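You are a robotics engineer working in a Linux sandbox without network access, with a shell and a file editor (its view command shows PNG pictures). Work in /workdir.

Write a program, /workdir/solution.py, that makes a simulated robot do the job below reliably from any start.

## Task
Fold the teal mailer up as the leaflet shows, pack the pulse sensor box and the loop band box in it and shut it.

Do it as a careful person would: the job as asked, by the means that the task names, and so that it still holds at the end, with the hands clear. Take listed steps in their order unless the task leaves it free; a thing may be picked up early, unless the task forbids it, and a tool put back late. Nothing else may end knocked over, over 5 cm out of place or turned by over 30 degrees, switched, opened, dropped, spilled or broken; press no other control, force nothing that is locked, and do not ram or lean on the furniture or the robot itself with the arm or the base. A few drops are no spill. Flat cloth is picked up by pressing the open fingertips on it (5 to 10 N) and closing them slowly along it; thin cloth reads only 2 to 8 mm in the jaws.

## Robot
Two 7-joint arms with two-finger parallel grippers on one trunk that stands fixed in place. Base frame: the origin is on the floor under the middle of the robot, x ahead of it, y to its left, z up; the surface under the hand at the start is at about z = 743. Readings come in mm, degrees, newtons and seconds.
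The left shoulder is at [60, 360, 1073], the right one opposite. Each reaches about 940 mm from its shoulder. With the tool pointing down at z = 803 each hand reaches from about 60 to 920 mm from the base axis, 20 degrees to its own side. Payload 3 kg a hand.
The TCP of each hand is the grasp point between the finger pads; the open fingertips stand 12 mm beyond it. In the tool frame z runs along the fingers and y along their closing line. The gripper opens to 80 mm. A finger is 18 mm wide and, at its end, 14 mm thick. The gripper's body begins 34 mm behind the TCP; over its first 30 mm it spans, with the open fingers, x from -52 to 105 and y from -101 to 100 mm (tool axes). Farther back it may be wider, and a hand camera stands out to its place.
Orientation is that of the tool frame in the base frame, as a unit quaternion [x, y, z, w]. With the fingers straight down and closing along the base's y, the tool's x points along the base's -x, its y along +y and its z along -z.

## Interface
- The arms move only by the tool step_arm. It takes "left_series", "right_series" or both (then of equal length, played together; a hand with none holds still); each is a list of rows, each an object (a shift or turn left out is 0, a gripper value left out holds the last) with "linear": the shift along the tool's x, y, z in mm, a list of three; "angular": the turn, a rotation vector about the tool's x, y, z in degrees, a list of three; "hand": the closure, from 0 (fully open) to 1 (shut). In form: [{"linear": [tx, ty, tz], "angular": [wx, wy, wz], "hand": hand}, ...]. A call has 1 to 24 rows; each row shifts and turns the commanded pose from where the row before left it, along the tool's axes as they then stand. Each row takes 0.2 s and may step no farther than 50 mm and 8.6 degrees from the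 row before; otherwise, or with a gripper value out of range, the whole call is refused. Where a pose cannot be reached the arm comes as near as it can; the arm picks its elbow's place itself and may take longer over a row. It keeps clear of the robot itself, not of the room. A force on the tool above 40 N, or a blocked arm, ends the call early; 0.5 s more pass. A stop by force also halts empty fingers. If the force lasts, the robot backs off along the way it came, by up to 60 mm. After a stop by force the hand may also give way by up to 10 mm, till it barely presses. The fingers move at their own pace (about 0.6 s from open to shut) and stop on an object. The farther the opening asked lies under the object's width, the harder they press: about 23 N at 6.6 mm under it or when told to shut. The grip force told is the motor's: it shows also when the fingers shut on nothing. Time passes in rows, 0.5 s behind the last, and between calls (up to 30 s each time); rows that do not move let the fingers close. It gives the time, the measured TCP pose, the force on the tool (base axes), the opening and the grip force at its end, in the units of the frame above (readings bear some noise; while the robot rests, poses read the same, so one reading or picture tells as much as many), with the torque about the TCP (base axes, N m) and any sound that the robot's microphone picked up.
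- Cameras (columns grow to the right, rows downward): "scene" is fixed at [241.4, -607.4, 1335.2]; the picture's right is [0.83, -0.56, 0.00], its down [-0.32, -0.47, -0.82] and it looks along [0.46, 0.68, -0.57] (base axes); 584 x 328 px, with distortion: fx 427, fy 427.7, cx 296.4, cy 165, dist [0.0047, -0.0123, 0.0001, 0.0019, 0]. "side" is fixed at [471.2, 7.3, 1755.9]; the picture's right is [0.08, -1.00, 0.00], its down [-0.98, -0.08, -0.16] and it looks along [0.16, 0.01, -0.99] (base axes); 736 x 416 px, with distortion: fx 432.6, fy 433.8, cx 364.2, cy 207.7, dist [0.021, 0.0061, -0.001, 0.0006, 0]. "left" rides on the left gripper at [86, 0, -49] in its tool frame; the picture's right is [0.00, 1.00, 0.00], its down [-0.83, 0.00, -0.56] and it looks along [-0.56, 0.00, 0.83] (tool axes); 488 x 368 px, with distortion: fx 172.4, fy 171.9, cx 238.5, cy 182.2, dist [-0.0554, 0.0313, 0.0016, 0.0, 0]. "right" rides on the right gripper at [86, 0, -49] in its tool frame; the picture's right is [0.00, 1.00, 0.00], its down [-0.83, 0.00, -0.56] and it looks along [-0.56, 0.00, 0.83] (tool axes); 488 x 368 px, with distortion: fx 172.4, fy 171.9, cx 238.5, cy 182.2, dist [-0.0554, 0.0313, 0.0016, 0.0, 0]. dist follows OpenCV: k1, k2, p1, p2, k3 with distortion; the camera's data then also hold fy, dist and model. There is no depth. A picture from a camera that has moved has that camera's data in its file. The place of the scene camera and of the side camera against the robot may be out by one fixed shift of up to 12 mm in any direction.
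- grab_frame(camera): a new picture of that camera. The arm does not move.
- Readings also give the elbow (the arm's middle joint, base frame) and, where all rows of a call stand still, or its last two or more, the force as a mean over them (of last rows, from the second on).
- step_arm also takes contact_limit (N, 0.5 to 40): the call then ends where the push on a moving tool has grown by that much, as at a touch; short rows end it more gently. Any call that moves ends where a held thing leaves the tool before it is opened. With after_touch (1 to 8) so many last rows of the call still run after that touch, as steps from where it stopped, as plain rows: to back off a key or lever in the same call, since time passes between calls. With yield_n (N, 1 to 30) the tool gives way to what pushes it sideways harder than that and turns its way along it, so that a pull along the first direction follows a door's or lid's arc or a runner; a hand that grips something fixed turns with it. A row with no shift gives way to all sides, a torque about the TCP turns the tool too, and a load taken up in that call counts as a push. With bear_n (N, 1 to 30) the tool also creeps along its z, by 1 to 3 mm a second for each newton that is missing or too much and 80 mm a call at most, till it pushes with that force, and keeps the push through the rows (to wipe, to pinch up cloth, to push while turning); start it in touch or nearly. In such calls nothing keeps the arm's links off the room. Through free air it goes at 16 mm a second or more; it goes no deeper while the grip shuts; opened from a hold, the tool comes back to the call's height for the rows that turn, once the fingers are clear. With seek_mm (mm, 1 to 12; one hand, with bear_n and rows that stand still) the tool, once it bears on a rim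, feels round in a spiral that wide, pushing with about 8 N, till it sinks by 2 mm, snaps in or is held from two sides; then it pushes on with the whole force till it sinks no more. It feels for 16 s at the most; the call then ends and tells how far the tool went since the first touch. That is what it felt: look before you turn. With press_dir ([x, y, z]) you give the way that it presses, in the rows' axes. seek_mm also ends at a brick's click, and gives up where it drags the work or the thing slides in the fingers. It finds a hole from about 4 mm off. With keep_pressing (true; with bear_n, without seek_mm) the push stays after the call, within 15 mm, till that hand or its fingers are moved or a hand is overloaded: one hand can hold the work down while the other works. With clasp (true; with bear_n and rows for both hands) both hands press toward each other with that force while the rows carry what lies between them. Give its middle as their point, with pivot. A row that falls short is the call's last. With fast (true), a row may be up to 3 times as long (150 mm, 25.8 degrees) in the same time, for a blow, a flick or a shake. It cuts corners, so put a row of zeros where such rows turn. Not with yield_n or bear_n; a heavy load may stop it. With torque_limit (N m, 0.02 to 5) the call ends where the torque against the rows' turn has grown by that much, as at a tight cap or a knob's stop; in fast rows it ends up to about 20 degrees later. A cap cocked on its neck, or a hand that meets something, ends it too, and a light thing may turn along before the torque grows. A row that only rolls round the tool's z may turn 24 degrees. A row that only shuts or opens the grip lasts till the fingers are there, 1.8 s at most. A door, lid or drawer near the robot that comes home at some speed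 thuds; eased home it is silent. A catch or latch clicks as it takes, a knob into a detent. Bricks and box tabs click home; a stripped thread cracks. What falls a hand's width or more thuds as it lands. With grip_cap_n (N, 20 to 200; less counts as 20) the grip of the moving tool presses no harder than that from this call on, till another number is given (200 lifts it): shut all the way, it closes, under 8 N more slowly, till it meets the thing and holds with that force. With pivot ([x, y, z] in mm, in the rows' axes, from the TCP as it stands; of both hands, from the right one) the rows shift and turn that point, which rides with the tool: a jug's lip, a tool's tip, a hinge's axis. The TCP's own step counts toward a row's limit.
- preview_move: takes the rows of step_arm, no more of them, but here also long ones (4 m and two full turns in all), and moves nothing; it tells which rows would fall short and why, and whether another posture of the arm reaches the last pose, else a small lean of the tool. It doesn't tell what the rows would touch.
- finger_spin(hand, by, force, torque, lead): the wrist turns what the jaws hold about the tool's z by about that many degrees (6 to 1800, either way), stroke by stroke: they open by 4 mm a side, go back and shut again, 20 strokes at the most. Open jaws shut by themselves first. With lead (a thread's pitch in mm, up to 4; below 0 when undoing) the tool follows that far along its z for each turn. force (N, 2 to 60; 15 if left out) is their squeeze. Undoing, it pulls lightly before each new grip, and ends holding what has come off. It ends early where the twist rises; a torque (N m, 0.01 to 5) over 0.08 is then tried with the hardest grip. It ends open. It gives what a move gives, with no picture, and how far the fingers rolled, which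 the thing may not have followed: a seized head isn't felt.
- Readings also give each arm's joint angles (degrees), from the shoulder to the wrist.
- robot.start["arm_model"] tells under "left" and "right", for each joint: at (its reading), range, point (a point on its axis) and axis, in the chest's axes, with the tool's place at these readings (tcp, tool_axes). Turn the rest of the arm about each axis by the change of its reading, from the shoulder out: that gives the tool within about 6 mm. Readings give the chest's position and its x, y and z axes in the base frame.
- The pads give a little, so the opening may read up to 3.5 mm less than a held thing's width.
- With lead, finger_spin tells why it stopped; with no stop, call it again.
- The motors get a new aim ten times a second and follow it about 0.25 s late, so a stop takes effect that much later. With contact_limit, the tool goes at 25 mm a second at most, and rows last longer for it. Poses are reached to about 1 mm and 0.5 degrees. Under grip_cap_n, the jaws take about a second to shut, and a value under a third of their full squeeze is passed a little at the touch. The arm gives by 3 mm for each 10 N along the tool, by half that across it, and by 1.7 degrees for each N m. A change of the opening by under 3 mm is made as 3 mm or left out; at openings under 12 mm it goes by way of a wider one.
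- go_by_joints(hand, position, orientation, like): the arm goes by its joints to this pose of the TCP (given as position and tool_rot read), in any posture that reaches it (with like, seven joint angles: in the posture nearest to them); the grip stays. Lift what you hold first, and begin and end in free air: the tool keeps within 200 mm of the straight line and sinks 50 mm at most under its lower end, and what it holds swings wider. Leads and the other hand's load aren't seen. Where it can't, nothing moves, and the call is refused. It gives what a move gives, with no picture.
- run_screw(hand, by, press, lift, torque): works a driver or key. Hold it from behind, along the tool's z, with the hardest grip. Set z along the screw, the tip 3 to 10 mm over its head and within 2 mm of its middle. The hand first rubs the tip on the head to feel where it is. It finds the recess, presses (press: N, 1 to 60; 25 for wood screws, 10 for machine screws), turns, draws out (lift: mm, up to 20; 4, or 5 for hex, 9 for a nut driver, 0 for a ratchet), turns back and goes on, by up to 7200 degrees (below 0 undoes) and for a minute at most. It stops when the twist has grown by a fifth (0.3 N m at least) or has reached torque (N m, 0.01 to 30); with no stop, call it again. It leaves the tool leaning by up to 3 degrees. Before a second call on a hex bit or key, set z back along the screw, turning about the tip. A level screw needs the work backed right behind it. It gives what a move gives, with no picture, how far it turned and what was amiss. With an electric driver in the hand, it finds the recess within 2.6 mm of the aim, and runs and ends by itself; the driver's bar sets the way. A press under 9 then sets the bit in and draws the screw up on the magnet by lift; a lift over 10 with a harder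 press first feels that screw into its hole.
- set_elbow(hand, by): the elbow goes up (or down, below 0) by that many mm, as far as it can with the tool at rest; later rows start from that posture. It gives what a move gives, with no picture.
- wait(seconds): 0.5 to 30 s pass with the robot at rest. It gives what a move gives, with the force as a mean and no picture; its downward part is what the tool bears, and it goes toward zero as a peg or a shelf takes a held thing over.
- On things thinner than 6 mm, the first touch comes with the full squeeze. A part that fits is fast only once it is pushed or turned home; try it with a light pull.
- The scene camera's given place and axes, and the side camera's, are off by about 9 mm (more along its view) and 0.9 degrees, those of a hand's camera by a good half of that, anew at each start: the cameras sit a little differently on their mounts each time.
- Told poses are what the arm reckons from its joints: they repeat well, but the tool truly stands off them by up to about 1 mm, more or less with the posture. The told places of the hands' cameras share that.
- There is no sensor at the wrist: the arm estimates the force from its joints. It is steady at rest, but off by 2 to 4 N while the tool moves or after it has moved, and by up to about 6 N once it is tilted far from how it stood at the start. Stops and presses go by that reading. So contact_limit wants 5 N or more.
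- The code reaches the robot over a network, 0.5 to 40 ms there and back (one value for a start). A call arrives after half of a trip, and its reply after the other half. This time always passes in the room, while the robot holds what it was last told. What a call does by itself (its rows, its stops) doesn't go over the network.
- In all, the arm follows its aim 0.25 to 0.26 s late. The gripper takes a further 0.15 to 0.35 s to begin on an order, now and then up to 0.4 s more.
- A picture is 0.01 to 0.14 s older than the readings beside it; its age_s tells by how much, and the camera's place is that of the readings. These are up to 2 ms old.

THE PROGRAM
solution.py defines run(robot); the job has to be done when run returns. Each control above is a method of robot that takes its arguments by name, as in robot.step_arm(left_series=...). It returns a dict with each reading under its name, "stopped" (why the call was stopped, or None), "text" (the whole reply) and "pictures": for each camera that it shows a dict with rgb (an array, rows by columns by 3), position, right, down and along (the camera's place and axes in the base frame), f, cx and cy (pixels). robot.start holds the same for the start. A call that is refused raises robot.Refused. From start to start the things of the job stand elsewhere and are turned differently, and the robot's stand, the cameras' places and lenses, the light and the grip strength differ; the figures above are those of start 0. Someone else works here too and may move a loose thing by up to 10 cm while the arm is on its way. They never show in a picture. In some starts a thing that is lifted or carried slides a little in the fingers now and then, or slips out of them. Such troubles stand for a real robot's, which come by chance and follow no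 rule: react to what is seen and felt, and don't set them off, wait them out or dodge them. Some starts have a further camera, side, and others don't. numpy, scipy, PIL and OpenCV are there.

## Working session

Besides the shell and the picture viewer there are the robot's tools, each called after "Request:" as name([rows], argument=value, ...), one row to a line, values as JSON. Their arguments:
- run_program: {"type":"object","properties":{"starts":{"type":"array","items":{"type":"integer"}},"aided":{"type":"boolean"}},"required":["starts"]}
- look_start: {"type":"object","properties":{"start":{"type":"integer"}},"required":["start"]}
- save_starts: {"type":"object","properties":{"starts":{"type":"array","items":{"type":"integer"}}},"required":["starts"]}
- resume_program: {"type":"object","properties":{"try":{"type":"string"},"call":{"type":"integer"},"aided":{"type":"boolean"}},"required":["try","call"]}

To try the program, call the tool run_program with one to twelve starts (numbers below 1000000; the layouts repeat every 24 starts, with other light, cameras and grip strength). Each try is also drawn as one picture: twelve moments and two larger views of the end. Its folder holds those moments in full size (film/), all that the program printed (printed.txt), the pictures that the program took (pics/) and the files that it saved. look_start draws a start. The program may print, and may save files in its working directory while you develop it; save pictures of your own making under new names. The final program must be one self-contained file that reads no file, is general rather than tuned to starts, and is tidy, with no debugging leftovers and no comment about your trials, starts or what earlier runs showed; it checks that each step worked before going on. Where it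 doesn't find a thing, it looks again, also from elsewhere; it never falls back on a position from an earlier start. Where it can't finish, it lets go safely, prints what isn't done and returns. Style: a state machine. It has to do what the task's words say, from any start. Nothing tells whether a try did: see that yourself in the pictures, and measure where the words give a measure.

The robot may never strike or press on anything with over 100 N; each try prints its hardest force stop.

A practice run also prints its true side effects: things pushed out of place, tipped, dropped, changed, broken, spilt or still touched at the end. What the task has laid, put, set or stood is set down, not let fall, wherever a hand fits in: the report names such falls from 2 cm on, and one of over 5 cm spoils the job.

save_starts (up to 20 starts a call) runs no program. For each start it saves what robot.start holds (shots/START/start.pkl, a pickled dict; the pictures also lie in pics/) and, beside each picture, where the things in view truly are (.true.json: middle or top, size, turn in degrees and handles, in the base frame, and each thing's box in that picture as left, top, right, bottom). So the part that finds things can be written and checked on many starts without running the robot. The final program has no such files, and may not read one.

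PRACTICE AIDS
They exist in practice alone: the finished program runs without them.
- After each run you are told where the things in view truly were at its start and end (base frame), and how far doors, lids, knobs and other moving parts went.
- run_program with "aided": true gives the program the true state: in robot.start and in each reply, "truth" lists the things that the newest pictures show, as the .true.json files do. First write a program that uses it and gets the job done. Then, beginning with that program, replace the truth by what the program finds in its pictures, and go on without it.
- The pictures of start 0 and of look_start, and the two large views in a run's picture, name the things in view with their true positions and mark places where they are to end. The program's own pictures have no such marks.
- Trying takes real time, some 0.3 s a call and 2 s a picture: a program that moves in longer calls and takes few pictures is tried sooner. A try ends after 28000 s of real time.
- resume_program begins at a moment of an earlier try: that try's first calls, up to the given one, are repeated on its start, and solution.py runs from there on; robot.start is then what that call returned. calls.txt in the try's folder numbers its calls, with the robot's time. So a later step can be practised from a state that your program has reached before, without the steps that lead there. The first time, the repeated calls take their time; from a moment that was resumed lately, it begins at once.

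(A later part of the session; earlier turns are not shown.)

```bash
cd /workdir; grep -v carry runs/072*/log.txt | sed -E 's/ [lr][fboti](8[89]|9[01])\??//g' | cut -c1-150 | head -50
```

```text
472 == shut_lid t=1020 llag 0.4,-1.0,-0.1 | moved 1,6,0 y0 t0 | F90? B90? L86? T-29? lw102? rw103?
477 see 0.80 at [547.8 -63.2 744.7] -89.5 err 0.2 -1.2 y0.5  : L52 T-7
483 opened llag 0.2,1.0,5.0 rlag 1.1,-0.7,0.1 | moved 2,0,0 y-1 t0 | B88 L-36 T-8
486 == shut_lid t=1057 llag -0.2,0.1,-0.7 | moved 2,0,0 y-1 t0 | F90 B89 L-5 T-6 lw102 rw103
493 see 0.79 at [548.8 -64.7 744.7] -89.5 err -0.3 0.8 y0.5  : L-6 T-8
500 bent llag 0.2,0.8,5.0 | L2 T27
502 == shut_lid t=1094 | F90 B90 T6 lw102 rw103
508 see 0.71 at [548.9 -64.4 744.7] -89.4 err -0.6 0.9 y0.6 T12/6 : L-2 T12
515 edge llag 0.3,0.3,4.9 rlag -0.1,-0.2,2.0 | T44
517 corner | T107
518 in rlag -0.7,-0.4,3.1 | B90 L69 T110
519 down | L92 T88
521 == shut_lid t=1144 llag 0.5,-0.5,-0.7 | F89? B91? L92? T88? lw102? rw103?
526 see 0.82 at [547.4 -64.5 744.7] -89.4 err -0.5 -0.6 y0.6  : L93 T88
The mailer is folded, packed and shut.
```

```bash
cd /workdir && ls && cat dev/mk && wc -l dev/*.py && cat dev/job.py
```

```text
bak
dev
pics
runs
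shots
solution.py
start0
view
#!/usr/bin/env python3
"""mk [exp.py] [RUN STATE] [stop=STATE] [truth=0]: build solution.py with the dev harness"""
import sys,pickle,base64
a=sys.argv[1:]; opt=dict(x.split('=') for x in a if '=' in x); a=[x for x in a if '=' not in x]
exp=[x for x in a if x.endswith('.py')]; a=[x for x in a if x not in exp]
R=lambda f:open('/workdir/dev/'+f).read()
src=R('core.py')+R('model.py')+R('eyes.py')+R('job.py')
if a!=['final']:
    mem=None
    if a:
        raw=open(f'/workdir/runs/{a[0]}/mem_{a[1]}.pkl','rb').read(); mem=base64.b64encode(raw); print('resume',a[0],'call',pickle.loads(raw)['calls'])
    src+=f'\nMEM={mem!r}\nOPT={opt!r}\n'+R('dbg.py')+''.join(map(R,exp))
if a==['final']: src=''.join(l for l in src.splitlines(True) if not l.strip().startswith('self.say(')).rstrip()+'\n'
compile(src,'s','exec'); open('/workdir/solution.py','w').write(src)
    12 dev/cam.py
    26 dev/chk.py
   213 dev/core.py
     7 dev/data.py
    90 dev/dbg.py
    58 dev/dry.py
    29 dev/e1.py
    48 dev/e2.py
    15 dev/e3.py
    22 dev/ev.py
    20 dev/ev2.py
    12 dev/evb.py
   295 dev/eyes.py
    43 dev/eyes_v1.py
    20 dev/geo.py
    17 dev/handv.py
   810 dev/job.py
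   477 dev/job_v1.py
   540 dev/job_v2.py
    15 dev/m.py
    70 dev/model.py
    12 dev/mont.py
    13 dev/o2.py
    19 dev/ortho.py
     9 dev/ov.py
    11 dev/sum.py
    14 dev/tops.py
    14 dev/tops2.py
    10 dev/tr.py
    10 dev/trace.py
    10 dev/tri.py
     4 dev/up.py
    15 dev/x1.py
    13 dev/x2.py
     9 dev/x3.py
    17 dev/x4.py
    23 dev/x5.py
    66 dev/xlib.py
  3108 total
MIDDLE = np.array([0, 45, 0.])  # the flat blank lies within BLANK_RADIUS of this point
BLANK_RADIUS = 245
DRAG_SPOTS = [((-193, 0), (193, 0)), ((0, -87), (0, 255)), ((-120, -85), (110, 182)), ((120, -85), (-110, 182))]
HEEL = (-HALF_FINGER, 0, TIP)   # the lowest corner of a fingertip when the camera leans upward
SET_TIME = 25                   # seconds for which an over-bent crease is held
OTHER = {'left': 'right', 'right': 'left'}
SHOULDERS = {'left': np.array([60, 360]), 'right': np.array([60, -360])}
LOOKOUTS = [(700, 190, 260, 180), (600, 280, 280, 255), (640, 170, 330, 200), (700, 430, 280, 180)]
LID_PARTS = ('lid', 'tuck flap', 'left lid wing', 'right lid wing')


def both(angles):
    return {f'{hand} {name}': angle for name, angle in angles.items() for hand in HANDS}


def pad(finger, opening):
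    """The lower edge of a finger's pad; finger is its side along the tool's y."""
    return 0, finger * opening / 2, TIP


def nail(finger, opening):
    """The lower edge of a finger's back."""
    return 0, finger * (opening / 2 + FINGER), TIP


class Job:
    """The states of the job. Each looks whether its goal is reached and then names the next
    state; otherwise it works toward the goal and names itself, so that the work is checked."""

    def __init__(self, robot):
        self.robot = robot
        self.arms = Arms(robot)
        self.go, self.fly = self.arms.go, self.arms.fly
        self.room = Frame(0, 0, 740)
        self.frame = None
        self.angles = dict.fromkeys(CREASES, 0.)
        self.meant = {}     # the angles that the work since the last look should have left
        self.loose = CREASES
        self.edge = None
        self.ends = np.array([-700, 700])   # y of the table's right and left end, where the room's walls are
        self.boxes = {}
        self.mounts = {hand: np.zeros(6) for hand in HANDS}
        self.views, self.seen_at = [], None
        self.latched = set()

    # Places and postures

    def edge_x(self, y):
        return self.edge[0] + self.edge[1] * y

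    def edge_frame(self, depth, y):
        """A frame that is square to the table's edge, this far behind it."""
        return Frame(self.edge_x(y) + depth, y, self.room.origin[2], -90 - np.degrees(np.arctan(self.edge[1])))

    def off_walls(self, y, gap):
        return np.clip(y, *(self.ends + [gap, -gap]))

    def work_frame(self, y=-70):
        """The place for the work, with room for the wrists at both sides."""
        return self.edge_frame(85, self.off_walls(y, 540))

    def each(self, path, hands=HANDS, frame=None):
        """A path of the right hand, for that hand, mirrored for the left one, or both."""
        path = [path] if isinstance(path, Pose) else path
        return {hand: [pose if hand == 'right' else mirrored(frame or self.frame, pose) for pose in path]
                for hand in hands}

    def hand_for(self, box):
        return 'left' if box.frame.origin[1] > self.frame.world(MIDDLE)[1] else 'right'

    def above(self, hand, place, w, opening=None):
        """A hand over a place on the table, leaning toward its shoulder, or away from the folded mailer if that is near."""
        u, v, _ = self.frame.local(place)
        if self.latched and abs(u) < 220:
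            return {hand: self.frame.pose([u, v, w + 4], tool(90 + 90 * SIDE[hand], 45 * SIDE[hand], 0), opening=opening)}
        back = SHOULDERS[hand] - place[:2]
        lean = np.interp(np.linalg.norm(back), (780, 880), (12, 25))
        return {hand: self.room.pose([*place[:2], w], tool(180, lean, heading(back)), opening=opening)}

    def rise(self, height, hands=HANDS):
        self.go({hand: self.arms.shifted(hand, [0, 0, max(0, height - self.room.local(self.arms.aim[hand].p)[2])])
                 for hand in hands})

    def beside(self, place, R, hands=HANDS):
        """Open hands at either side of the work place."""
        frame = Frame(*self.work_frame(np.clip(self.frame.origin[1], -170, 30)).origin, -90)
        return self.each(frame.pose(place, R, opening=WIDE), hands, frame)

    def stand_by(self, hands=HANDS):
        self.fly(self.beside([260, -40, 130], tool(-120, 20, 0), hands))
        for hand in hands:
            self.arms.unwind(hand)

    def retreat(self):
        """Let go and get the hands clear, as far as they can, after a step has gone wrong."""
        with suppress(Trouble, self.robot.Refused):
            self.fly({hand: self.arms.shifted(hand, opening=min(WIDE, self.arms.opening(hand) + 15)) for hand in HANDS})
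            self.go({hand: self.arms.shifted(hand, -60 * self.arms.aim[hand].R[:, 2]) for hand in HANDS}, speed=60)
        with suppress(Trouble, self.robot.Refused):
            self.rise(160)

    # Seeing

    def view(self, hand):
        return View(self.robot.grab_frame(camera=hand)['pictures'][hand],
                    self.arms.pose(hand), self.arms.opening(hand), self.mounts[hand])

    def look_down(self, x, y, w, camera):
        """Pictures of the table from high above."""
        self.rise(w)
        self.fly({hand: self.room.pose([x, -side * y, w], tool(-side * camera, 28, 180 - side * camera), opening=WIDE)
                  for hand, side in SIDE.items()})
        self.arms.wait(0.5)
        return [self.view(hand) for hand in HANDS]

    def look_across(self, v=-100, w=160):
        """Pictures of the work place from its left and its right."""
        self.stand_by()
        self.fly(self.beside([215, v, w], tool(176, 72, -4)))
        self.arms.wait(0.5)
        return [self.view(hand) for hand in HANDS]

    def look(self):
        """Find the mailer and the angles of its creases anew."""
        if self.seen_at == self.arms.reply['clock']:
            return
        for v, w in ((-100, 160), (-50, 200)):
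            self.views = self.look_across(v, w)
            mailer = Mailer(self.frame, self.angles).followed(self.views, self.meant, self.loose)
            self.say(f'see {mailer.agreement(self.views):.2f}', mailer)
            if mailer.agreement(self.views) > 0.45:
                self.frame, self.angles, self.meant = mailer.frame, mailer.angles, {}
                self.seen_at = self.arms.reply['clock']
                return
        raise Trouble('the mailer cannot be made out')

    def see_box(self, name, views):
        boxes = [fit_box(view, name, self.room.origin[2]) for view in views]
        boxes = [box for box in boxes if box and box.misfit < 0.06]
        if not boxes:
            return None
        self.boxes[name] = min(boxes, key=lambda box: box.misfit)
        return self.boxes[name]

    def find_box(self, name):
        """Look for a box where it was last seen, and then all over the table."""
        if name in self.boxes:
            hand = self.hand_for(self.boxes[name])
            self.stand_by([hand])
            self.fly(self.above(hand, self.boxes[name].frame.origin, 140))
            if self.see_box(name, [self.view(hand)]):
                return self.boxes[name]
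        for lookout in LOOKOUTS:
            if self.see_box(name, self.look_down(*lookout)):
                self.fly(self.beside([260, -40, 260], tool(-90)))
                return self.boxes[name]
        raise Trouble(f'the {name} is nowhere to be seen')

    def approach_box(self, hand, name, poses):
        """Go to the poses over a box, and follow it if it has been moved meanwhile."""
        for _ in range(3):
            aimed = self.boxes[name]
            self.fly({hand: [poses(aimed, gap)[hand] for gap in (70, 25)]})
            box = self.see_box(name, [self.view(hand)])
            if box and np.linalg.norm(box.frame.origin - aimed.frame.origin) < 12:
                return box
            self.rise(150, [hand])
            if not self.see_box(name, [self.view(hand)]):
                break
        raise Trouble(f'the {name} is no longer where it was')

    def lies_inside(self, name, middle=0, reach=88):
        """Whether a box shows in the mailer, within reach of this u."""
        inside = self.frame.world(np.mgrid[middle - reach:middle + reach + 1:2, -52:53:2, 20:21].T[0])
        return max(view.sample(box_colour(view, name), inside).mean() for view in self.views) > 0.03

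    # Holding

    def hold_flap(self, hand, u, opening, depth):
        """Press a flat side flap down with both fingertips."""
        def press(w):
            return self.frame.pose([u, 0, w], tool(180, 38, 0), HEEL, opening)
        self.fly(self.each([self.frame.pose([230, 0, 70], tool(180, 38, 0), HEEL, opening), press(30), press(8)], [hand]))
        self.go(self.each(press(-depth), [hand]), speed=8)

    def hold_floor(self, hand, u, twist, depth):
        """Press the floor down; twisted, the hand's body also props both walls from inside."""
        def press(w, twist=0, v=0):
            return self.frame.pose([u, v, w], tool(-90 - twist), opening=WIDE)
        self.fly(self.each([press(90, v=-40), press(75), press(9), press(8, twist)], [hand]))
        self.go(self.each(press(-depth, twist), [hand]), speed=8)

    def hold_side(self, hand):
        """Take a finished side wall between the fingers and press it on the table."""
        def clamp(w, opening):
            return self.frame.pose([95, -34, w], tool(-90, 14, -90), opening=opening)
        self.stand_by([hand])
        self.fly(self.each([clamp(85, 40), clamp(34, 40), clamp(34, 0)], [hand]))
        self.go(self.each(clamp(27, 0), [hand]), speed=10)

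    def pick_box(self, hand, name):
        """Take a box by the top of its long sides, a little toward the camera from its middle."""
        def grasp(box, gap):
            return {hand: box.frame.pose([-8, 0, box.size[2] + gap], tool(180), opening=WIDE)}
        box = self.approach_box(hand, name, grasp)
        self.go(grasp(box, 12))
        self.go(grasp(box, -4), speed=50)
        if self.arms.lag(hand)[2] > 2.5:
            raise Trouble(f'a finger came down on the {name}')
        self.go(grasp(box, -10), speed=50)
        self.arms.grip(hand, box.size[1] - 5)
        self.arms.wait(0.5)
        self.rise(box.size[2] + 20, [hand])

    def holds(self, hand):
        return self.arms.reply[hand + '_grip_force'] > 4

    def shift_box(self, hand, name, spot):
        """Press lightly on a box and slide it to a spot."""
        def over(box, gap, opening=WIDE):
            return self.above(hand, box.frame.origin, box.size[2] + gap, opening)
        box = self.approach_box(hand, name, over)
        self.fly(over(box, 25, 0))
        self.fly(over(box, 8, 0), speed=50)
        self.arms.feel_down(hand, 15)
        self.say('on box')
        self.go({hand: self.arms.shifted(hand, spot - box.frame.origin)}, speed=40)
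        self.say('slid')
        self.rise(140, [hand])
        self.fly({hand: self.arms.shifted(hand, opening=WIDE)})
        self.see_box(name, [self.view(hand)])

    # Getting ready

    def survey(self):
        """Find the flat blank and the boxes, and measure the table and the cameras' mounts on the blank."""
        mounts = list(self.mounts.values())
        for lookouts in (LOOKOUTS[:2], LOOKOUTS[1:]):
            for mount in mounts:
                mount[:] = 0
            views = [view for lookout in lookouts for view in self.look_down(*lookout)]
            blank = Mailer(Frame(630, -60, 740), self.angles).sought(views, 304, 176)
            blank = blank.refined(views, (8, 6, 4, 4, 3, 2, 1.5), mounts=mounts)
            if blank.agreement(views) < 0.5:
                continue
            self.frame, self.room = blank.frame, Frame(0, 0, blank.frame.origin[2])
            self.edge = table_edge(views, self.room.origin[2])
            self.ends = np.array([table_end(views, self.edge_frame(85, 0), side) for side in (1, -1)])
            for name in BOXES:
                self.see_box(name, views)
            self.views = self.look_across()
            blank = blank.refined(views + self.views, (4, 3, 2, 1.5, 1, 1), mounts=mounts)
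            self.say(f'see {blank.agreement(views):.2f} {blank.agreement(self.views):.2f}', blank)
            if min(blank.agreement(views), blank.agreement(self.views)) > 0.5:
                self.frame, self.room = blank.frame, Frame(0, 0, blank.frame.origin[2])
                self.arms.table, self.seen_at = self.room.origin[2], self.arms.reply['clock']
                return 'clear_space'
        raise Trouble('the flat mailer cannot be made out')

    def clear_space(self):
        """Slide the boxes aside if they lie where the blank or the hands have to go."""
        start, end = self.frame.world(MIDDLE), self.work_frame().world(MIDDLE)
        for name in BOXES:
            box = self.boxes.get(name) or self.find_box(name)
            if min(np.linalg.norm(p - box.frame.origin) for p in np.linspace(start, end, 9)) > BLANK_RADIUS + 110:
                continue
            hand = self.hand_for(box)
            side = SIDE[hand]
            y = (max(-side * start[1], -side * end[1]) + BLANK_RADIUS + 130) * -side
            spot = self.edge_frame(110, self.off_walls(y, 135)).origin
            if np.linalg.norm(spot - box.frame.origin) > 40:
                self.stand_by([hand])
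                self.shift_box(hand, name, spot)
                return 'clear_space'
        return 'arrange'

    def plan_drag(self):
        """Spots to press on and the frames to drag the blank through."""
< truncated lines 342-562 >
...their far edges, till their front part is over the table's edge."""
        def behind(frame, v, w):
            return self.each(frame.pose([205, v, w], tool(180, 42, 0), (-HALF_FINGER, -FINGER, TIP), 0), frame=frame)
        goal = self.edge_frame(12, self.frame.origin[1])
        self.fly(behind(self.frame, 62, 60))
        self.fly(behind(self.frame, 62, 6))
        self.go(behind(self.frame, 60, 0.6), speed=6)
        self.go(behind(self.frame, 50, 0.6), speed=15)
        self.go(behind(goal, 50, 0.6), speed=30)
        self.go(behind(goal, 56, 6), speed=30)
        self.frame = goal
        self.rise(60)

    def raise_sides(self):
        """Squeeze the side flaps by their ends, carry the mailer back onto the table and bend them up."""
        def edge(angle, r, v=-35, up=0):
            return self.frame.pose([SIDE_U + r * cos(angle), v, r * sin(angle) - 6 + up], tool(-90, 12, 0), nail(1, 0), 0)

        self.look()
        if min(self.angles[hand + ' outer wall'] for hand in HANDS) > 10:
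            return 'roll_sides'
        if self.frame.origin[0] - self.edge_x(self.frame.origin[1]) > 20:
            self.overhang_sides()
            return 'raise_sides'
        self.meant = both({'outer wall': 18, 'wall top': 19, 'inner wall': 5})
        self.stand_by()
        self.fly(self.each([edge(0, 140, up=70), edge(0, 140, up=18)]))
        self.go(self.each(edge(0, 139)), speed=8)
        self.go(self.each(edge(0, 125)), speed=10)
        self.say('squeezed')
        self.go(self.each([edge(3, 125), edge(7, 124.5)]), speed=8)
        self.go(self.each(edge(9, 124, 45)), speed=40)
        self.say('carried')
        self.go(self.each([edge(a, r, 45) for a, r in ((15, 123), (30, 119), (50, 117), (72, 115))]), speed=30)
        self.say('raised')
        self.go(self.each([edge(a, 121, 45) for a in (60, 45, 30)] + [edge(30, 150, 45)]), speed=100)
        return 'raise_sides'

    def roll_sides(self):
        """Stand the outer walls up and roll the inner walls over the ears."""
        def upright(angle, out=0):
            r = END_U - SIDE_U
            return self.frame.pose([SIDE_U + 3 + r * cos(angle) + out, 0, r * sin(angle) - 14], tool(-90), nail(1, WIDE), WIDE)

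        def over(angle):
            angles = {'right outer wall': 90, 'right wall top': angle / 2, 'right inner wall': angle / 2}
            return self.frame.pose(place_on('right inner wall', angles, (INNER_U + 46, 0, 0)),
                                   tool(-90, angle / 5, 0), nail(1, WIDE))

        self.look()
        if len(self.latched) == 2:
            return 'pack'
        self.meant = {name: 90 for name in both({'outer wall': 90, 'wall top': 90, 'inner wall': 90}) if name in self.loose}
        self.stand_by()
        for hand in HANDS:
            if hand not in self.latched and self.angles[hand + ' wall top'] + self.angles[hand + ' inner wall'] > 65:
                self.roll_again(hand)
                return 'roll_sides'
        self.fly(self.each([upright(45, 50), upright(22, 15)]))
        self.go(self.each([upright(a) for a in np.linspace(25, 90, 5)]), speed=70)
        self.say('=upright')
        self.go(self.each([over(25), over(50), over(75), self.astride(56, 64, 70, 22)]), speed=30)
        self.say('level')
        self.go(self.each(self.astride(56, 64, 70, 40), ['left']))
        for hand in ('right', 'left'):
            self.latch(hand)
        return 'roll_sides'

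    def roll_again(self, hand):
        """Take a rolled side flap that has sprung back over its bend, stand it up and latch it."""
        def over_bend(angle, gap=0, opening=56):
            u, _, w = place_on('right outer wall', {'right outer wall': angle}, (TOP_U + 2 + gap, 0, 43))
            return self.astride(u, w, opening, 22 + 0.6 * (90 - angle))

        helper, start = OTHER[hand], self.angles[hand + ' outer wall']
        if helper in self.latched:
            self.hold_side(helper)
        self.fly(self.each([over_bend(start, 60, WIDE), over_bend(start, 25, WIDE)], [hand]))
        self.go(self.each([over_bend(start, 0, WIDE)] + [over_bend(a) for a in np.linspace(start, 90, 5)], [hand]), speed=25)
        self.say('stood')
        self.latch(hand)
        self.arms.grip(helper, 40)
        self.rise(100)

    def astride(self, u, w, opening, lean=0):
        """The right hand over its side wall, with the inner finger's pad at this place."""
        return self.frame.pose([u, 0, w], tool(-90, lean, 0), pad(1, opening), opening)

    def note_latched(self, hand):
        """A latched side holds itself, its ears and both long walls square."""
        square = [name for name in self.loose if name not in LID_PARTS and not name.startswith(OTHER[hand])]
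        self.latched.add(hand)
        self.angles.update(dict.fromkeys(square, 90))
        self.loose = [name for name in self.loose if name not in square]
        self.meant = {name: angle for name, angle in self.meant.items() if name not in square}

    def latch(self, hand):
        """Pinch an inner wall upright and press the wall down with the palm, till its tabs click into their slots."""
        def move(speed, *poses):
            self.go(self.each([self.astride(*pose) for pose in poses], [hand]), speed, turn=15)
        clicks = self.arms.clicks
        move(12, (58, 55, 46, 10), (63, 36, 38, 3), (72, 22, 28), (77, 21, 23), (83, 22, 17), (90, 23, 10), (95, 23, 0))
        for depth in (9, 6, 5):
            self.arms.grip(hand, 0)
            self.arms.wait(1)
            self.say('pinch')
            self.arms.grip(hand, 7)
            move(8, (91.5, depth, 7))
            self.say(f"pressed {self.arms.reply[hand + '_force'][2]}")
            move(25, (91.5, 20, 7))
            if self.arms.clicks > clicks:
                self.note_latched(hand)
                break
        self.arms.grip(hand, 40)
        move(8, (75, 7, 40))
        self.say('seated')
        self.go(self.each([self.astride(75, 30, 40), self.frame.pose([95, -25, 100], tool(-90))], [hand]))
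        self.stand_by([hand])

    # Packing and shutting

    def pack(self):
        """Lay the boxes side by side in the mailer."""
        self.look()
        for hand, side in SIDE.items():
            if any(self.lies_inside(name, side * 85, 13) for name in BOXES):
                self.clear_wall(hand)
                return 'pack'
        waiting = [name for name in BOXES if not self.lies_inside(name)]
        if not waiting:
            return 'fold_wings'
        name = waiting[0]
        box = self.find_box(name)
        hand = self.hand_for(box)
        side, u = SIDE[hand], BERTHS[name]
        if (np.linalg.norm(box.frame.origin[:2] - SHOULDERS[hand]) > 770
                or abs(self.frame.local(box.frame.origin)[0]) < 240):
            self.shift_box(hand, name, self.frame.world([side * 310, 10, 0]))
            return 'pack'

        def carry(u, v, bottom):
            return self.frame.pose([u, v, bottom + box.size[2] - 10], tool(-90))

        self.pick_box(hand, name)
        try:
            for path, speed in (([carry(side * 250, -12, 18)], 200),
                                ([carry(side * 225, -12, 77), carry(u, -12, 77), carry(u, -5, 72)], 200),
                                ([carry(u, -3, max(CARD + 1, 29.5 - box.size[2]))], 60)):
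                if not self.holds(hand):
                    raise Trouble(f'the {name} is not in the hand')
                self.say(f'carry {(self.robot.T[name]["centre"] - self.arms.spot(hand)) @ self.arms.pose(hand).R // 1} {self.robot.T[name]["tilt"]}' if self.robot.T else 'carry')
                self.fly({hand: path}, speed)
        except Trouble:
            if self.holds(hand):
                self.rise(77 + box.size[2], [hand])
                self.fly({hand: [carry(side * 280, 10, bottom) for bottom in (77, 1)]}, 100)
            raise
        self.say('down')
        self.fly({hand: self.arms.shifted(hand, opening=box.size[1] + 8)})
        self.go({hand: carry(u, -15, 77)})
        return 'pack'

    def clear_wall(self, hand):
        """Slide a box in the mailer away from a side wall, where a wing of the lid has to go."""
        def over(u, v, w):
            return self.frame.pose([u, v, w], tool(-90), opening=0)
        self.stand_by([hand])
        self.fly(self.each([over(68, -12, 90), over(68, -8, 62)], [hand]), speed=100)
        self.arms.feel_down(hand, 44)
        self.say('on box')
        self.go({hand: self.arms.shifted(hand, self.frame.R @ [-SIDE[hand] * 26, 4, 0])}, speed=25)
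        self.rise(90, [hand])

    def fold_wings(self):
        """Sweep a wing of the lid forward and pinch it against the lid, so that it stays square."""
        def sweep(angle, r=43):
            place = place_on('right lid wing', {**self.angles, 'right lid wing': angle}, (WING_U + r, 170, 0))
            return self.frame.pose(place, tool(180, 80, 0), nail(-1, 40), 40)

        def pinch(u, gap, opening):
            return self.frame.pose(place_on('lid', self.angles, (u, 170, -gap)), tool(180, 80, 0), pad(1, opening), opening)

        self.look()
        worker = [hand for hand in HANDS if self.angles[hand + ' lid wing'] < 89][:1]
        if not worker:
            return 'shut_lid'
        self.meant = {worker[0] + ' lid wing': 101}
        helper = OTHER[worker[0]]
        self.hold_side(helper)
        self.fly(self.each([sweep(-8, 90), sweep(-12)], worker))
        self.go(self.each([sweep(a) for a in between(0, 90, 6)] + [pinch(57, 9, 40)], worker), speed=30)
        self.say('in')
        self.go(self.each([pinch(57, 4, 25), pinch(57, 0, 9)], worker), speed=5)
        self.say('pinched')
        self.arms.wait(SET_TIME)
        self.go(self.each([pinch(57, 5, 40), pinch(57, 8, WIDE)], worker), speed=20)
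        self.go(self.each(pinch(170, 8, WIDE), worker))
        self.arms.grip(helper, 40)
        self.rise(100)
        return 'fold_wings'

    def open_lid(self, tilt, tuck):
        """Bend a lid that has sprung half open back to upright, with a finger under its tuck flap."""
        def under(tilt, u=58, gap=14):
            place = place_on('tuck flap', {'back wall': 90, 'lid': tilt, 'tuck flap': tuck}, (u, TUCK_V + 32, gap))
            return self.frame.pose(place, tool(180, 80, 0), opening=0)

        self.meant = {'lid': 0, 'tuck flap': 0.7 * tuck}
        self.fly({'right': [under(tilt, 150, 24), under(tilt, 58, 24)]}, speed=120)
        self.go({'right': [under(a) for a in np.linspace(tilt, -36, 9)]}, speed=60)
        self.say('opened')
        self.arms.wait(5)
        self.go({'right': [under(a) for a in between(-36, 20, 6)] + [under(20, 170)]}, speed=80)
        self.rise(110)

    def bend_tuck(self, tilt, tuck):
        """Take a tuck flap that leans backward loosely between the fingers and bend it forward."""
        def fork(angle, reach, opening):
            place = place_on('tuck flap', {**self.angles, 'tuck flap': angle}, (0, TUCK_V + reach, CARD / 2))
            return self.frame.pose(place, tool(0, tilt + angle, -90), opening=opening)

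        self.meant = {'tuck flap': 20}
        self.fly({'right': [fork(tuck, 80, 40), fork(tuck, 18, 40), fork(tuck, 18, 13)]}, speed=120)
        self.go({'right': [fork(a, 18, 13) for a in between(tuck, 62, 6)]}, turn=25)
        self.say('bent')
        self.go({'right': [fork(40, 18, 13), fork(20, 18, 40), fork(20, 80, 40)]}, speed=60, turn=25)
        self.rise(110)

    def shut_lid(self):
        """Bend the tuck flap, lead it in behind the front wall and press the lid home."""
        def hold(w):
            return self.frame.pose([94, 0, w], tool(180, 65, 0), HEEL, 64)

        def folded(tilt, tuck=0):
            return {**self.angles, 'lid': tilt + 90 - self.angles['back wall'], 'tuck flap': tuck}

        def on_tuck(tilt, tuck, reach, opening, shift=(0, 0, 0)):
            place = place_on('tuck flap', folded(tilt, tuck), (-10, TUCK_V + reach, 0)) + shift
            return self.frame.pose(place, tool(0, max(0, tilt - 43), -90), pad(1, opening), opening)

        def on_edge(more_tilt, bend, press):
            return on_tuck(tilt + more_tilt, max(tuck, bend), END_V - TUCK_V, 64, (0, 6, -press))

        def on_lid(tilt):
            return self.frame.pose(place_on('lid', folded(tilt), (-10, TUCK_V - 35, 0)), tool(0), pad(-1, 60), 60)

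        self.look()
        tilt, tuck = self.angles['lid'] + self.angles['back wall'] - 90, self.angles['tuck flap']
        if tilt > 86 and tuck > 75:
            return 'done'
        self.meant = {'lid': 91, 'tuck flap': 88}
        self.fly(self.each([hold(85), hold(69)], ['left']))
        self.go(self.each(hold(60), ['left']), speed=8)
        self.stand_by(['right'])
        if tilt > 25:
            self.open_lid(tilt, tuck)
            return 'shut_lid'
        self.rise(270, ['right'])
        if tuck < -4:
            self.bend_tuck(tilt, tuck)
            return 'shut_lid'
        self.fly({'right': on_edge(0, 0, -20)})
        self.go({'right': on_edge(0, 0, 3)}, speed=15)
        self.go({'right': [on_edge(8, 4, 4), on_edge(3, 35, 7)]}, speed=12)
        self.say('edge')
        self.go({'right': [on_edge(2, 55, 3), on_edge(2, 72, 1), on_edge(3, 88, 1), on_tuck(tilt + 5, 106, 48, 64)]}, speed=15)
        self.arms.grip('right', 46)
        self.say('corner')
        self.go({'right': [on_tuck(a, 109, reach, 46) for a, reach in
                           ((18, 41), (33, 37), (43, 36), (54, 36), (63, 36), (70, 36))]}, speed=30)
        self.say('in')
        self.go({'right': [on_lid(a) for a in (73, 80, 86, 95)]}, speed=15, turn=15)
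        self.say('down')
        self.arms.wait(5)
        self.rise(150)
        return 'shut_lid'


# For each state, how often it may be entered and what it is for.
STATES = {
    'survey': (2, 'finding the mailer'),
    'clear_space': (10, 'making room'),
    'arrange': (16, 'laying the blank square'),
    'raise_back': (6, 'raising the back wall'),
    'raise_front': (5, 'raising the front wall'),
    'crease_front': (4, 'standing the front wall up'),
    'crease_back': (4, 'standing the back wall up'),
    'bend_ears': (8, 'bending the ears'),
    'crease_ears': (7, 'folding the ears in'),
    'raise_sides': (8, 'raising the sides'),
    'roll_sides': (6, 'rolling the sides in'),
    'pack': (14, 'packing the boxes'),
    'fold_wings': (7, "folding the lid's wings"),
    'shut_lid': (9, 'shutting the lid'),
}


def run(robot):
    job, state, visits = Job(robot), 'survey', Counter()
    while state != 'done':
        visits[state] += 1
        if visits[state] > STATES[state][0]:
            names = list(STATES)
            job.retreat()
            print('Not done:', '; '.join(STATES[name][1] for name in names[names.index(state):]))
            return
        try:
            state = getattr(job, state)()
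        except (Trouble, robot.Refused) as trouble:
            print(f'Trouble with {STATES[state][1]}: {trouble}')
            job.retreat()
    print('The mailer is folded, packed and shut.')
```

```bash
cd /workdir && sed -n 262,570p dev/job.py
```

```text
        start, end = self.frame.world(MIDDLE), self.work_frame().world(MIDDLE)
        for name in BOXES:
            box = self.boxes.get(name) or self.find_box(name)
            if min(np.linalg.norm(p - box.frame.origin) for p in np.linspace(start, end, 9)) > BLANK_RADIUS + 110:
                continue
            hand = self.hand_for(box)
            side = SIDE[hand]
            y = (max(-side * start[1], -side * end[1]) + BLANK_RADIUS + 130) * -side
            spot = self.edge_frame(110, self.off_walls(y, 135)).origin
            if np.linalg.norm(spot - box.frame.origin) > 40:
                self.stand_by([hand])
                self.shift_box(hand, name, spot)
                return 'clear_space'
        return 'arrange'

    def plan_drag(self):
        """Spots to press on and the frames to drag the blank through."""
        now, goal = self.frame, self.work_frame()
        wanted = wrap(goal.yaw - now.yaw)
        stage = goal.world(MIDDLE) + [35, 0, 0]
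        plans = []
        for pair in DRAG_SPOTS[:1 if self.angles['back wall'] > 8 else None]:
            spots = sorted((np.append(spot, 0.) for spot in pair), key=lambda spot: -now.world(spot)[1])
            slant = heading(now.R @ (spots[0] - spots[1])) - 90
            turn = np.clip(slant + wanted, -42, 42) - slant
            route = [Frame(*(stage - rot([0, 0, 1], yaw) @ MIDDLE), yaw)
                     for yaw in now.yaw + np.linspace(0, turn, 2 + int(abs(turn) / 10))]
            if abs(wanted) < 15:
                route = []
            if pair is DRAG_SPOTS[0] and abs(turn - wanted) < 1:
                route.append(goal)
            inside = min(p[0] - self.edge_x(p[1]) for p in now.world(spots))
            if route:
                plans.append((abs(turn - wanted) + 3 * max(0, abs(slant) - 48) + 5 * max(0, 22 - inside)
                              + 3 * max(0, now.world(spots)[:, 0].max() - 735) - 10 * (route[-1] is goal), spots, route))
        return min(plans, key=lambda plan: plan[0])[1:]

    def drag(self, spots, route):
        """Press on two spots of the blank and slide it through the frames of a route."""
        def poses(frames, w):
            return {hand: [self.room.pose([*frame.world(spot)[:2], w], tool(side * 115, 20, -side * 65), HEEL, 10)
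                           for frame in frames] for (hand, side), spot in zip(SIDE.items(), spots)}
        self.fly(poses([self.frame], 50))
        self.fly(poses([self.frame], 9), speed=100)
        self.go(poses([self.frame], 0), speed=8)
        self.say('pressed')
        self.go(poses(route, 0), speed=40)
        self.frame = route[-1]
        self.rise(80)

    def lies_square(self, slack=1):
        goal = self.work_frame()
        u, v, _ = goal.local(self.frame.origin)
        return max(abs(u) / 30, abs(v) / 7, abs(wrap(self.frame.yaw - goal.yaw)) / 3) < slack

    def arrange(self):
        """Lay the blank square, with its front wall partly over the table's edge."""
        self.look()
        if self.lies_square():
            return 'raise_back'
        self.drag(*self.plan_drag())
        return 'arrange'

    # Front and back walls

    def behind_lid(self, angle, out=0):
        """The right hand's outer finger under the side edge of the tuck flap."""
        place = place_on('back wall', {'back wall': angle}, (81 + out, 248, 0))
        swing = np.interp(np.linalg.norm(self.frame.world(place)[:2] - SHOULDERS['right']), (760, 855), (0, -24))
        return self.frame.pose(place, tool(swing - 90, 55, swing), (HALF_FINGER, -WIDE / 2, TIP - 20), WIDE)

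    def raise_back(self):
        """Tip the blank over the table's edge to get a finger under its far end, and lift that."""
        def seesaw(w):
            return self.frame.pose([-35, -108, w], tool(-90), HEEL, 0)

        def scoop(angle, swing):
            """The lower finger swung out about the upper one, which the tuck flap rises against."""
            p, R, _ = self.behind_lid(angle)
            swung = R @ rot([1, 0, 0], swing)
            return Pose(p + (R - swung) @ pad(1, WIDE), swung, WIDE)

        self.look()
        if self.angles['back wall'] > 20:
            return 'raise_front'
        if not self.lies_square(2):
            return 'arrange'
        self.meant = {'back wall': 29, 'lid': 0}
        self.stand_by()
        self.fly({'left': [seesaw(60), seesaw(8)], 'right': [scoop(30, 32), scoop(12, 32)]})
        self.go({'left': seesaw(-4.5)}, speed=4)
        self.say('tilted')
        self.go({'right': [scoop(12, swing) for swing in between(32, 0, 4)]}, turn=25)
        self.go({'left': seesaw(8)}, speed=10)
        self.rise(60, ['left'])
        self.hold_floor('left', 42, 0, 0)
        self.say('held')
        self.go({'right': self.behind_lid(30)}, speed=40)
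        self.go({'right': [self.behind_lid(a) for a in between(30, 80, 5)]}, speed=50)
        self.say('up')
        self.go({'right': [self.behind_lid(a) for a in between(80, 28, 5)] + [self.behind_lid(28, 90)]}, speed=120)
        self.rise(170)
        return 'raise_back'

    def raise_front(self):
        """Take the overhanging front wall loosely between the fingers and turn it up."""
        def fork(angle, opening, r=49):
            return self.frame.pose([20, -WALL_V - r * cos(angle), 1.5 + r * sin(angle)],
                                   tool(0, min(60, 70 - angle), -90), (0, 0, 0), opening)

        self.look()
        if self.angles['front wall'] > 35:
            return 'crease_front'
        if not self.lies_square(2.5):
            return 'arrange'
        self.meant = {'front wall': 46}
        self.hold_flap('left', 132, 60, 1.5)
        self.stand_by(['right'])
        self.fly({'right': [self.frame.pose([60, -150, 90], tool(0, 20, -90), opening=30), fork(0, 30, 90)]})
        self.go({'right': fork(0, 30)}, speed=60)
        self.go({'right': [fork(5, 22), fork(10, 13), fork(20, 13)]}, speed=30)
        self.go({'right': [fork(a, 13) for a in between(20, 105, 8)]}, speed=100)
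        self.say('turned')
        self.go({'right': [fork(a, 24) for a in between(105, 55, 4)] + [fork(60, 24, 100)]}, speed=100)
        self.rise(60)
        return 'raise_front'

    def press_crease(self, push):
        """Over-bend a wall and hold it there, so that it springs back to upright."""
        self.go({'right': [push(142), push(149)]}, speed=12)
        self.go({'right': [push(155), push(161)]}, speed=1.3)
        self.arms.wait(SET_TIME)
        self.say('held')

    def crease_front(self):
        def push(angle):
            return self.frame.pose(place_on('front wall', {'front wall': angle}, (20, -WALL_V - 50, 0)),
                                   tool(0), nail(-1, 0), 0)

        self.look()
        if self.angles['front wall'] > 83:
            return 'crease_back'
        self.meant = {'front wall': 91, **both({'front ear': -21})}
        self.hold_flap('left', 186, 72, 3)
        self.stand_by(['right'])
        self.fly({'right': [self.frame.pose([20, -118, w], tool(0), nail(-1, 0), 0) for w in (90, 30)]})
        self.go({'right': [push(a) for a in np.linspace(50, 135, 6)]}, speed=80)
        self.press_crease(push)
        self.go({'right': [push(a) for a in between(160, 80, 4)]}, speed=100)
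        self.rise(110)
        return 'crease_front'

    def crease_back(self):
        def push(angle, r=50):
            u, aside, away = (np.interp(angle, (90, 112, 135), values) for values in
                              ((72, 66, 53), (55, 55, 0), (0, 20, 20)))
            return self.frame.pose(place_on('back wall', {'back wall': angle}, (u, WALL_V + r, 0)),
                                   rot([1, 0, 0], -away) @ tool(-90, aside, 0), (HALF_FINGER, -WIDE / 2 - FINGER, TIP))

        self.look()
        if self.angles['back wall'] > 83:
            return 'bend_ears'
        self.meant = {'back wall': 91, **both({'back ear': -21})}
        self.hold_flap('left', 186, 72, 3)
        self.stand_by(['right'])
        start = self.angles['back wall'] - 7
        self.fly({'right': [self.behind_lid(start + 20, 110), self.behind_lid(start, 40), self.behind_lid(start)]})
        self.go({'right': [self.behind_lid(a) for a in between(start, 85, 7)]
                 + [push(a, 162) for a in np.linspace(95, 135, 6)]}, speed=100)
        self.go({'right': push(135)}, speed=50)
        self.say('slid')
        self.press_crease(push)
        self.go({'right': [push(135), self.frame.pose([0, 150, 70], tool(-90))]}, speed=80)
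        self.go({'right': self.frame.pose([270, 150, 110], tool(-90))})
        self.rise(110)
        return 'crease_back'

    # Ears

    def ears_under(self, angle):
        """The hands on whose side an ear is not yet bent this far."""
        self.look()
        return [hand for hand in HANDS if min(self.angles[hand + ear] for ear in EARS) < angle]

    def bend_ears(self):
        """Sweep the ears of one side inward, one after the other."""
        def poke(end, u, v):
            return self.frame.pose([u, end * v, 42], tool(180, 68, 0), (HALF_FINGER, -end * FINGER, TIP), 0)

        worker = self.ears_under(22)[:1]
        if not worker:
            return 'crease_ears'
        self.meant = {'front wall': 85, **{worker[0] + ear: 38 for ear in EARS}}
        helper = OTHER[worker[0]]
        self.stand_by([helper])
        self.hold_floor(helper, 5, 26, 1.5)
        for end in (-1, 1):
            self.fly(self.each([poke(end, 175, 102), poke(end, 129, 102)], worker))
            self.say('beside')
            self.go(self.each([poke(end, EAR_U + 38 * cos(a), WALL_V - 38 * sin(a)) for a in range(0, 81, 20)], worker), speed=35)
            self.go(self.each(poke(end, 175, 22), worker), speed=100)
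            self.say('free')
        self.go(self.each([self.frame.pose([5, v, w], tool(-90 - twist))
                           for v, w, twist in ((0, 8, 26), (0, 9, 0), (-20, 30, 0), (-35, 100, 0))], [helper]))
        self.rise(100)
        return 'bend_ears'

    def crease_ears(self):
        """Over-bend both ears of one side, then set the walls upright again."""
        def push(u, opening, w=36):
            return self.frame.pose([u, 0, w], tool(180, 69, 0), opening=opening)

        def nudge(end, u, v):
            return self.frame.pose([u, end * v, 36], tool(180 + end * 15, 69, end * 15), pad(end, WIDE), WIDE)

        worker = self.ears_under(70)[:1]
        if not worker:
            return 'raise_sides'
        self.meant = {'front wall': 91, **{worker[0] + ear: 85 for ear in EARS}}
        self.hold_flap(OTHER[worker[0]], 186, 72, 1.5)
        self.fly(self.each([push(170, WIDE, 70), push(150, WIDE)], worker))
        self.go(self.each([push(128, WIDE), push(128, 60), push(120, 60), push(120, 44), push(95, 44)], worker), speed=40)
        self.go(self.each(push(68, 44), worker), speed=25)
        self.say('pushed')
        self.arms.wait(SET_TIME)
        self.go(self.each([push(68, 32), push(78, 32), push(78, 18), push(110, 18)], worker), speed=25)
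        self.say('back')
        for end in (-1, 1):
            self.fly(self.each([nudge(end, 122, 68), nudge(end, 86, 68)], worker))
            self.go(self.each([nudge(end, 86, 55), nudge(end, 86, 64), nudge(end, 122, 64)], worker), speed=30)
        self.go(self.each(push(170, WIDE, 70), worker))
        self.rise(70)
        return 'crease_ears'

    # Side walls

    def overhang_sides(self):
        """Push the flat side flaps by their far edges, till their front part is over the table's edge."""
        def behind(frame, v, w):
            return self.each(frame.pose([205, v, w], tool(180, 42, 0), (-HALF_FINGER, -FINGER, TIP), 0), frame=frame)
        goal = self.edge_frame(12, self.frame.origin[1])
        self.fly(behind(self.frame, 62, 60))
        self.fly(behind(self.frame, 62, 6))
        self.go(behind(self.frame, 60, 0.6), speed=6)
        self.go(behind(self.frame, 50, 0.6), speed=15)
        self.go(behind(goal, 50, 0.6), speed=30)
        self.go(behind(goal, 56, 6), speed=30)
        self.frame = goal
        self.rise(60)

    def raise_sides(self):
        """Squeeze the side flaps by their ends, carry the mailer back onto the table and bend them up."""
        def edge(angle, r, v=-35, up=0):
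            return self.frame.pose([SIDE_U + r * cos(angle), v, r * sin(angle) - 6 + up], tool(-90, 12, 0), nail(1, 0), 0)

        self.look()
        if min(self.angles[hand + ' outer wall'] for hand in HANDS) > 10:
            return 'roll_sides'
        if self.frame.origin[0] - self.edge_x(self.frame.origin[1]) > 20:
            self.overhang_sides()
            return 'raise_sides'
        self.meant = both({'outer wall': 18, 'wall top': 19, 'inner wall': 5})
        self.stand_by()
        self.fly(self.each([edge(0, 140, up=70), edge(0, 140, up=18)]))
        self.go(self.each(edge(0, 139)), speed=8)
        self.go(self.each(edge(0, 125)), speed=10)
        self.say('squeezed')
        self.go(self.each([edge(3, 125), edge(7, 124.5)]), speed=8)
        self.go(self.each(edge(9, 124, 45)), speed=40)
        self.say('carried')
        self.go(self.each([edge(a, r, 45) for a, r in ((15, 123), (30, 119), (50, 117), (72, 115))]), speed=30)
        self.say('raised')
        self.go(self.each([edge(a, 121, 45) for a in (60, 45, 30)] + [edge(30, 150, 45)]), speed=100)
        return 'raise_sides'

    def roll_sides(self):
        """Stand the outer walls up and roll the inner walls over the ears."""
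        def upright(angle, out=0):
            r = END_U - SIDE_U
            return self.frame.pose([SIDE_U + 3 + r * cos(angle) + out, 0, r * sin(angle) - 14], tool(-90), nail(1, WIDE), WIDE)

        def over(angle):
            angles = {'right outer wall': 90, 'right wall top': angle / 2, 'right inner wall': angle / 2}
            return self.frame.pose(place_on('right inner wall', angles, (INNER_U + 46, 0, 0)),
                                   tool(-90, angle / 5, 0), nail(1, WIDE))

        self.look()
        if len(self.latched) == 2:
            return 'pack'
        self.meant = {name: 90 for name in both({'outer wall': 90, 'wall top': 90, 'inner wall': 90}) if name in self.loose}
        self.stand_by()
        for hand in HANDS:
            if hand not in self.latched and self.angles[hand + ' wall top'] + self.angles[hand + ' inner wall'] > 65:
                self.roll_again(hand)
                return 'roll_sides'
        self.fly(self.each([upright(45, 50), upright(22, 15)]))
        self.go(self.each([upright(a) for a in np.linspace(25, 90, 5)]), speed=70)
        self.say('=upright')
        self.go(self.each([over(25), over(50), over(75), self.astride(56, 64, 70, 22)]), speed=30)
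        self.say('level')
        self.go(self.each(self.astride(56, 64, 70, 40), ['left']))
        for hand in ('right', 'left'):
            self.latch(hand)
        return 'roll_sides'

    def roll_again(self, hand):
        """Take a rolled side flap that has sprung back over its bend, stand it up and latch it."""
        def over_bend(angle, gap=0, opening=56):
            u, _, w = place_on('right outer wall', {'right outer wall': angle}, (TOP_U + 2 + gap, 0, 43))
```

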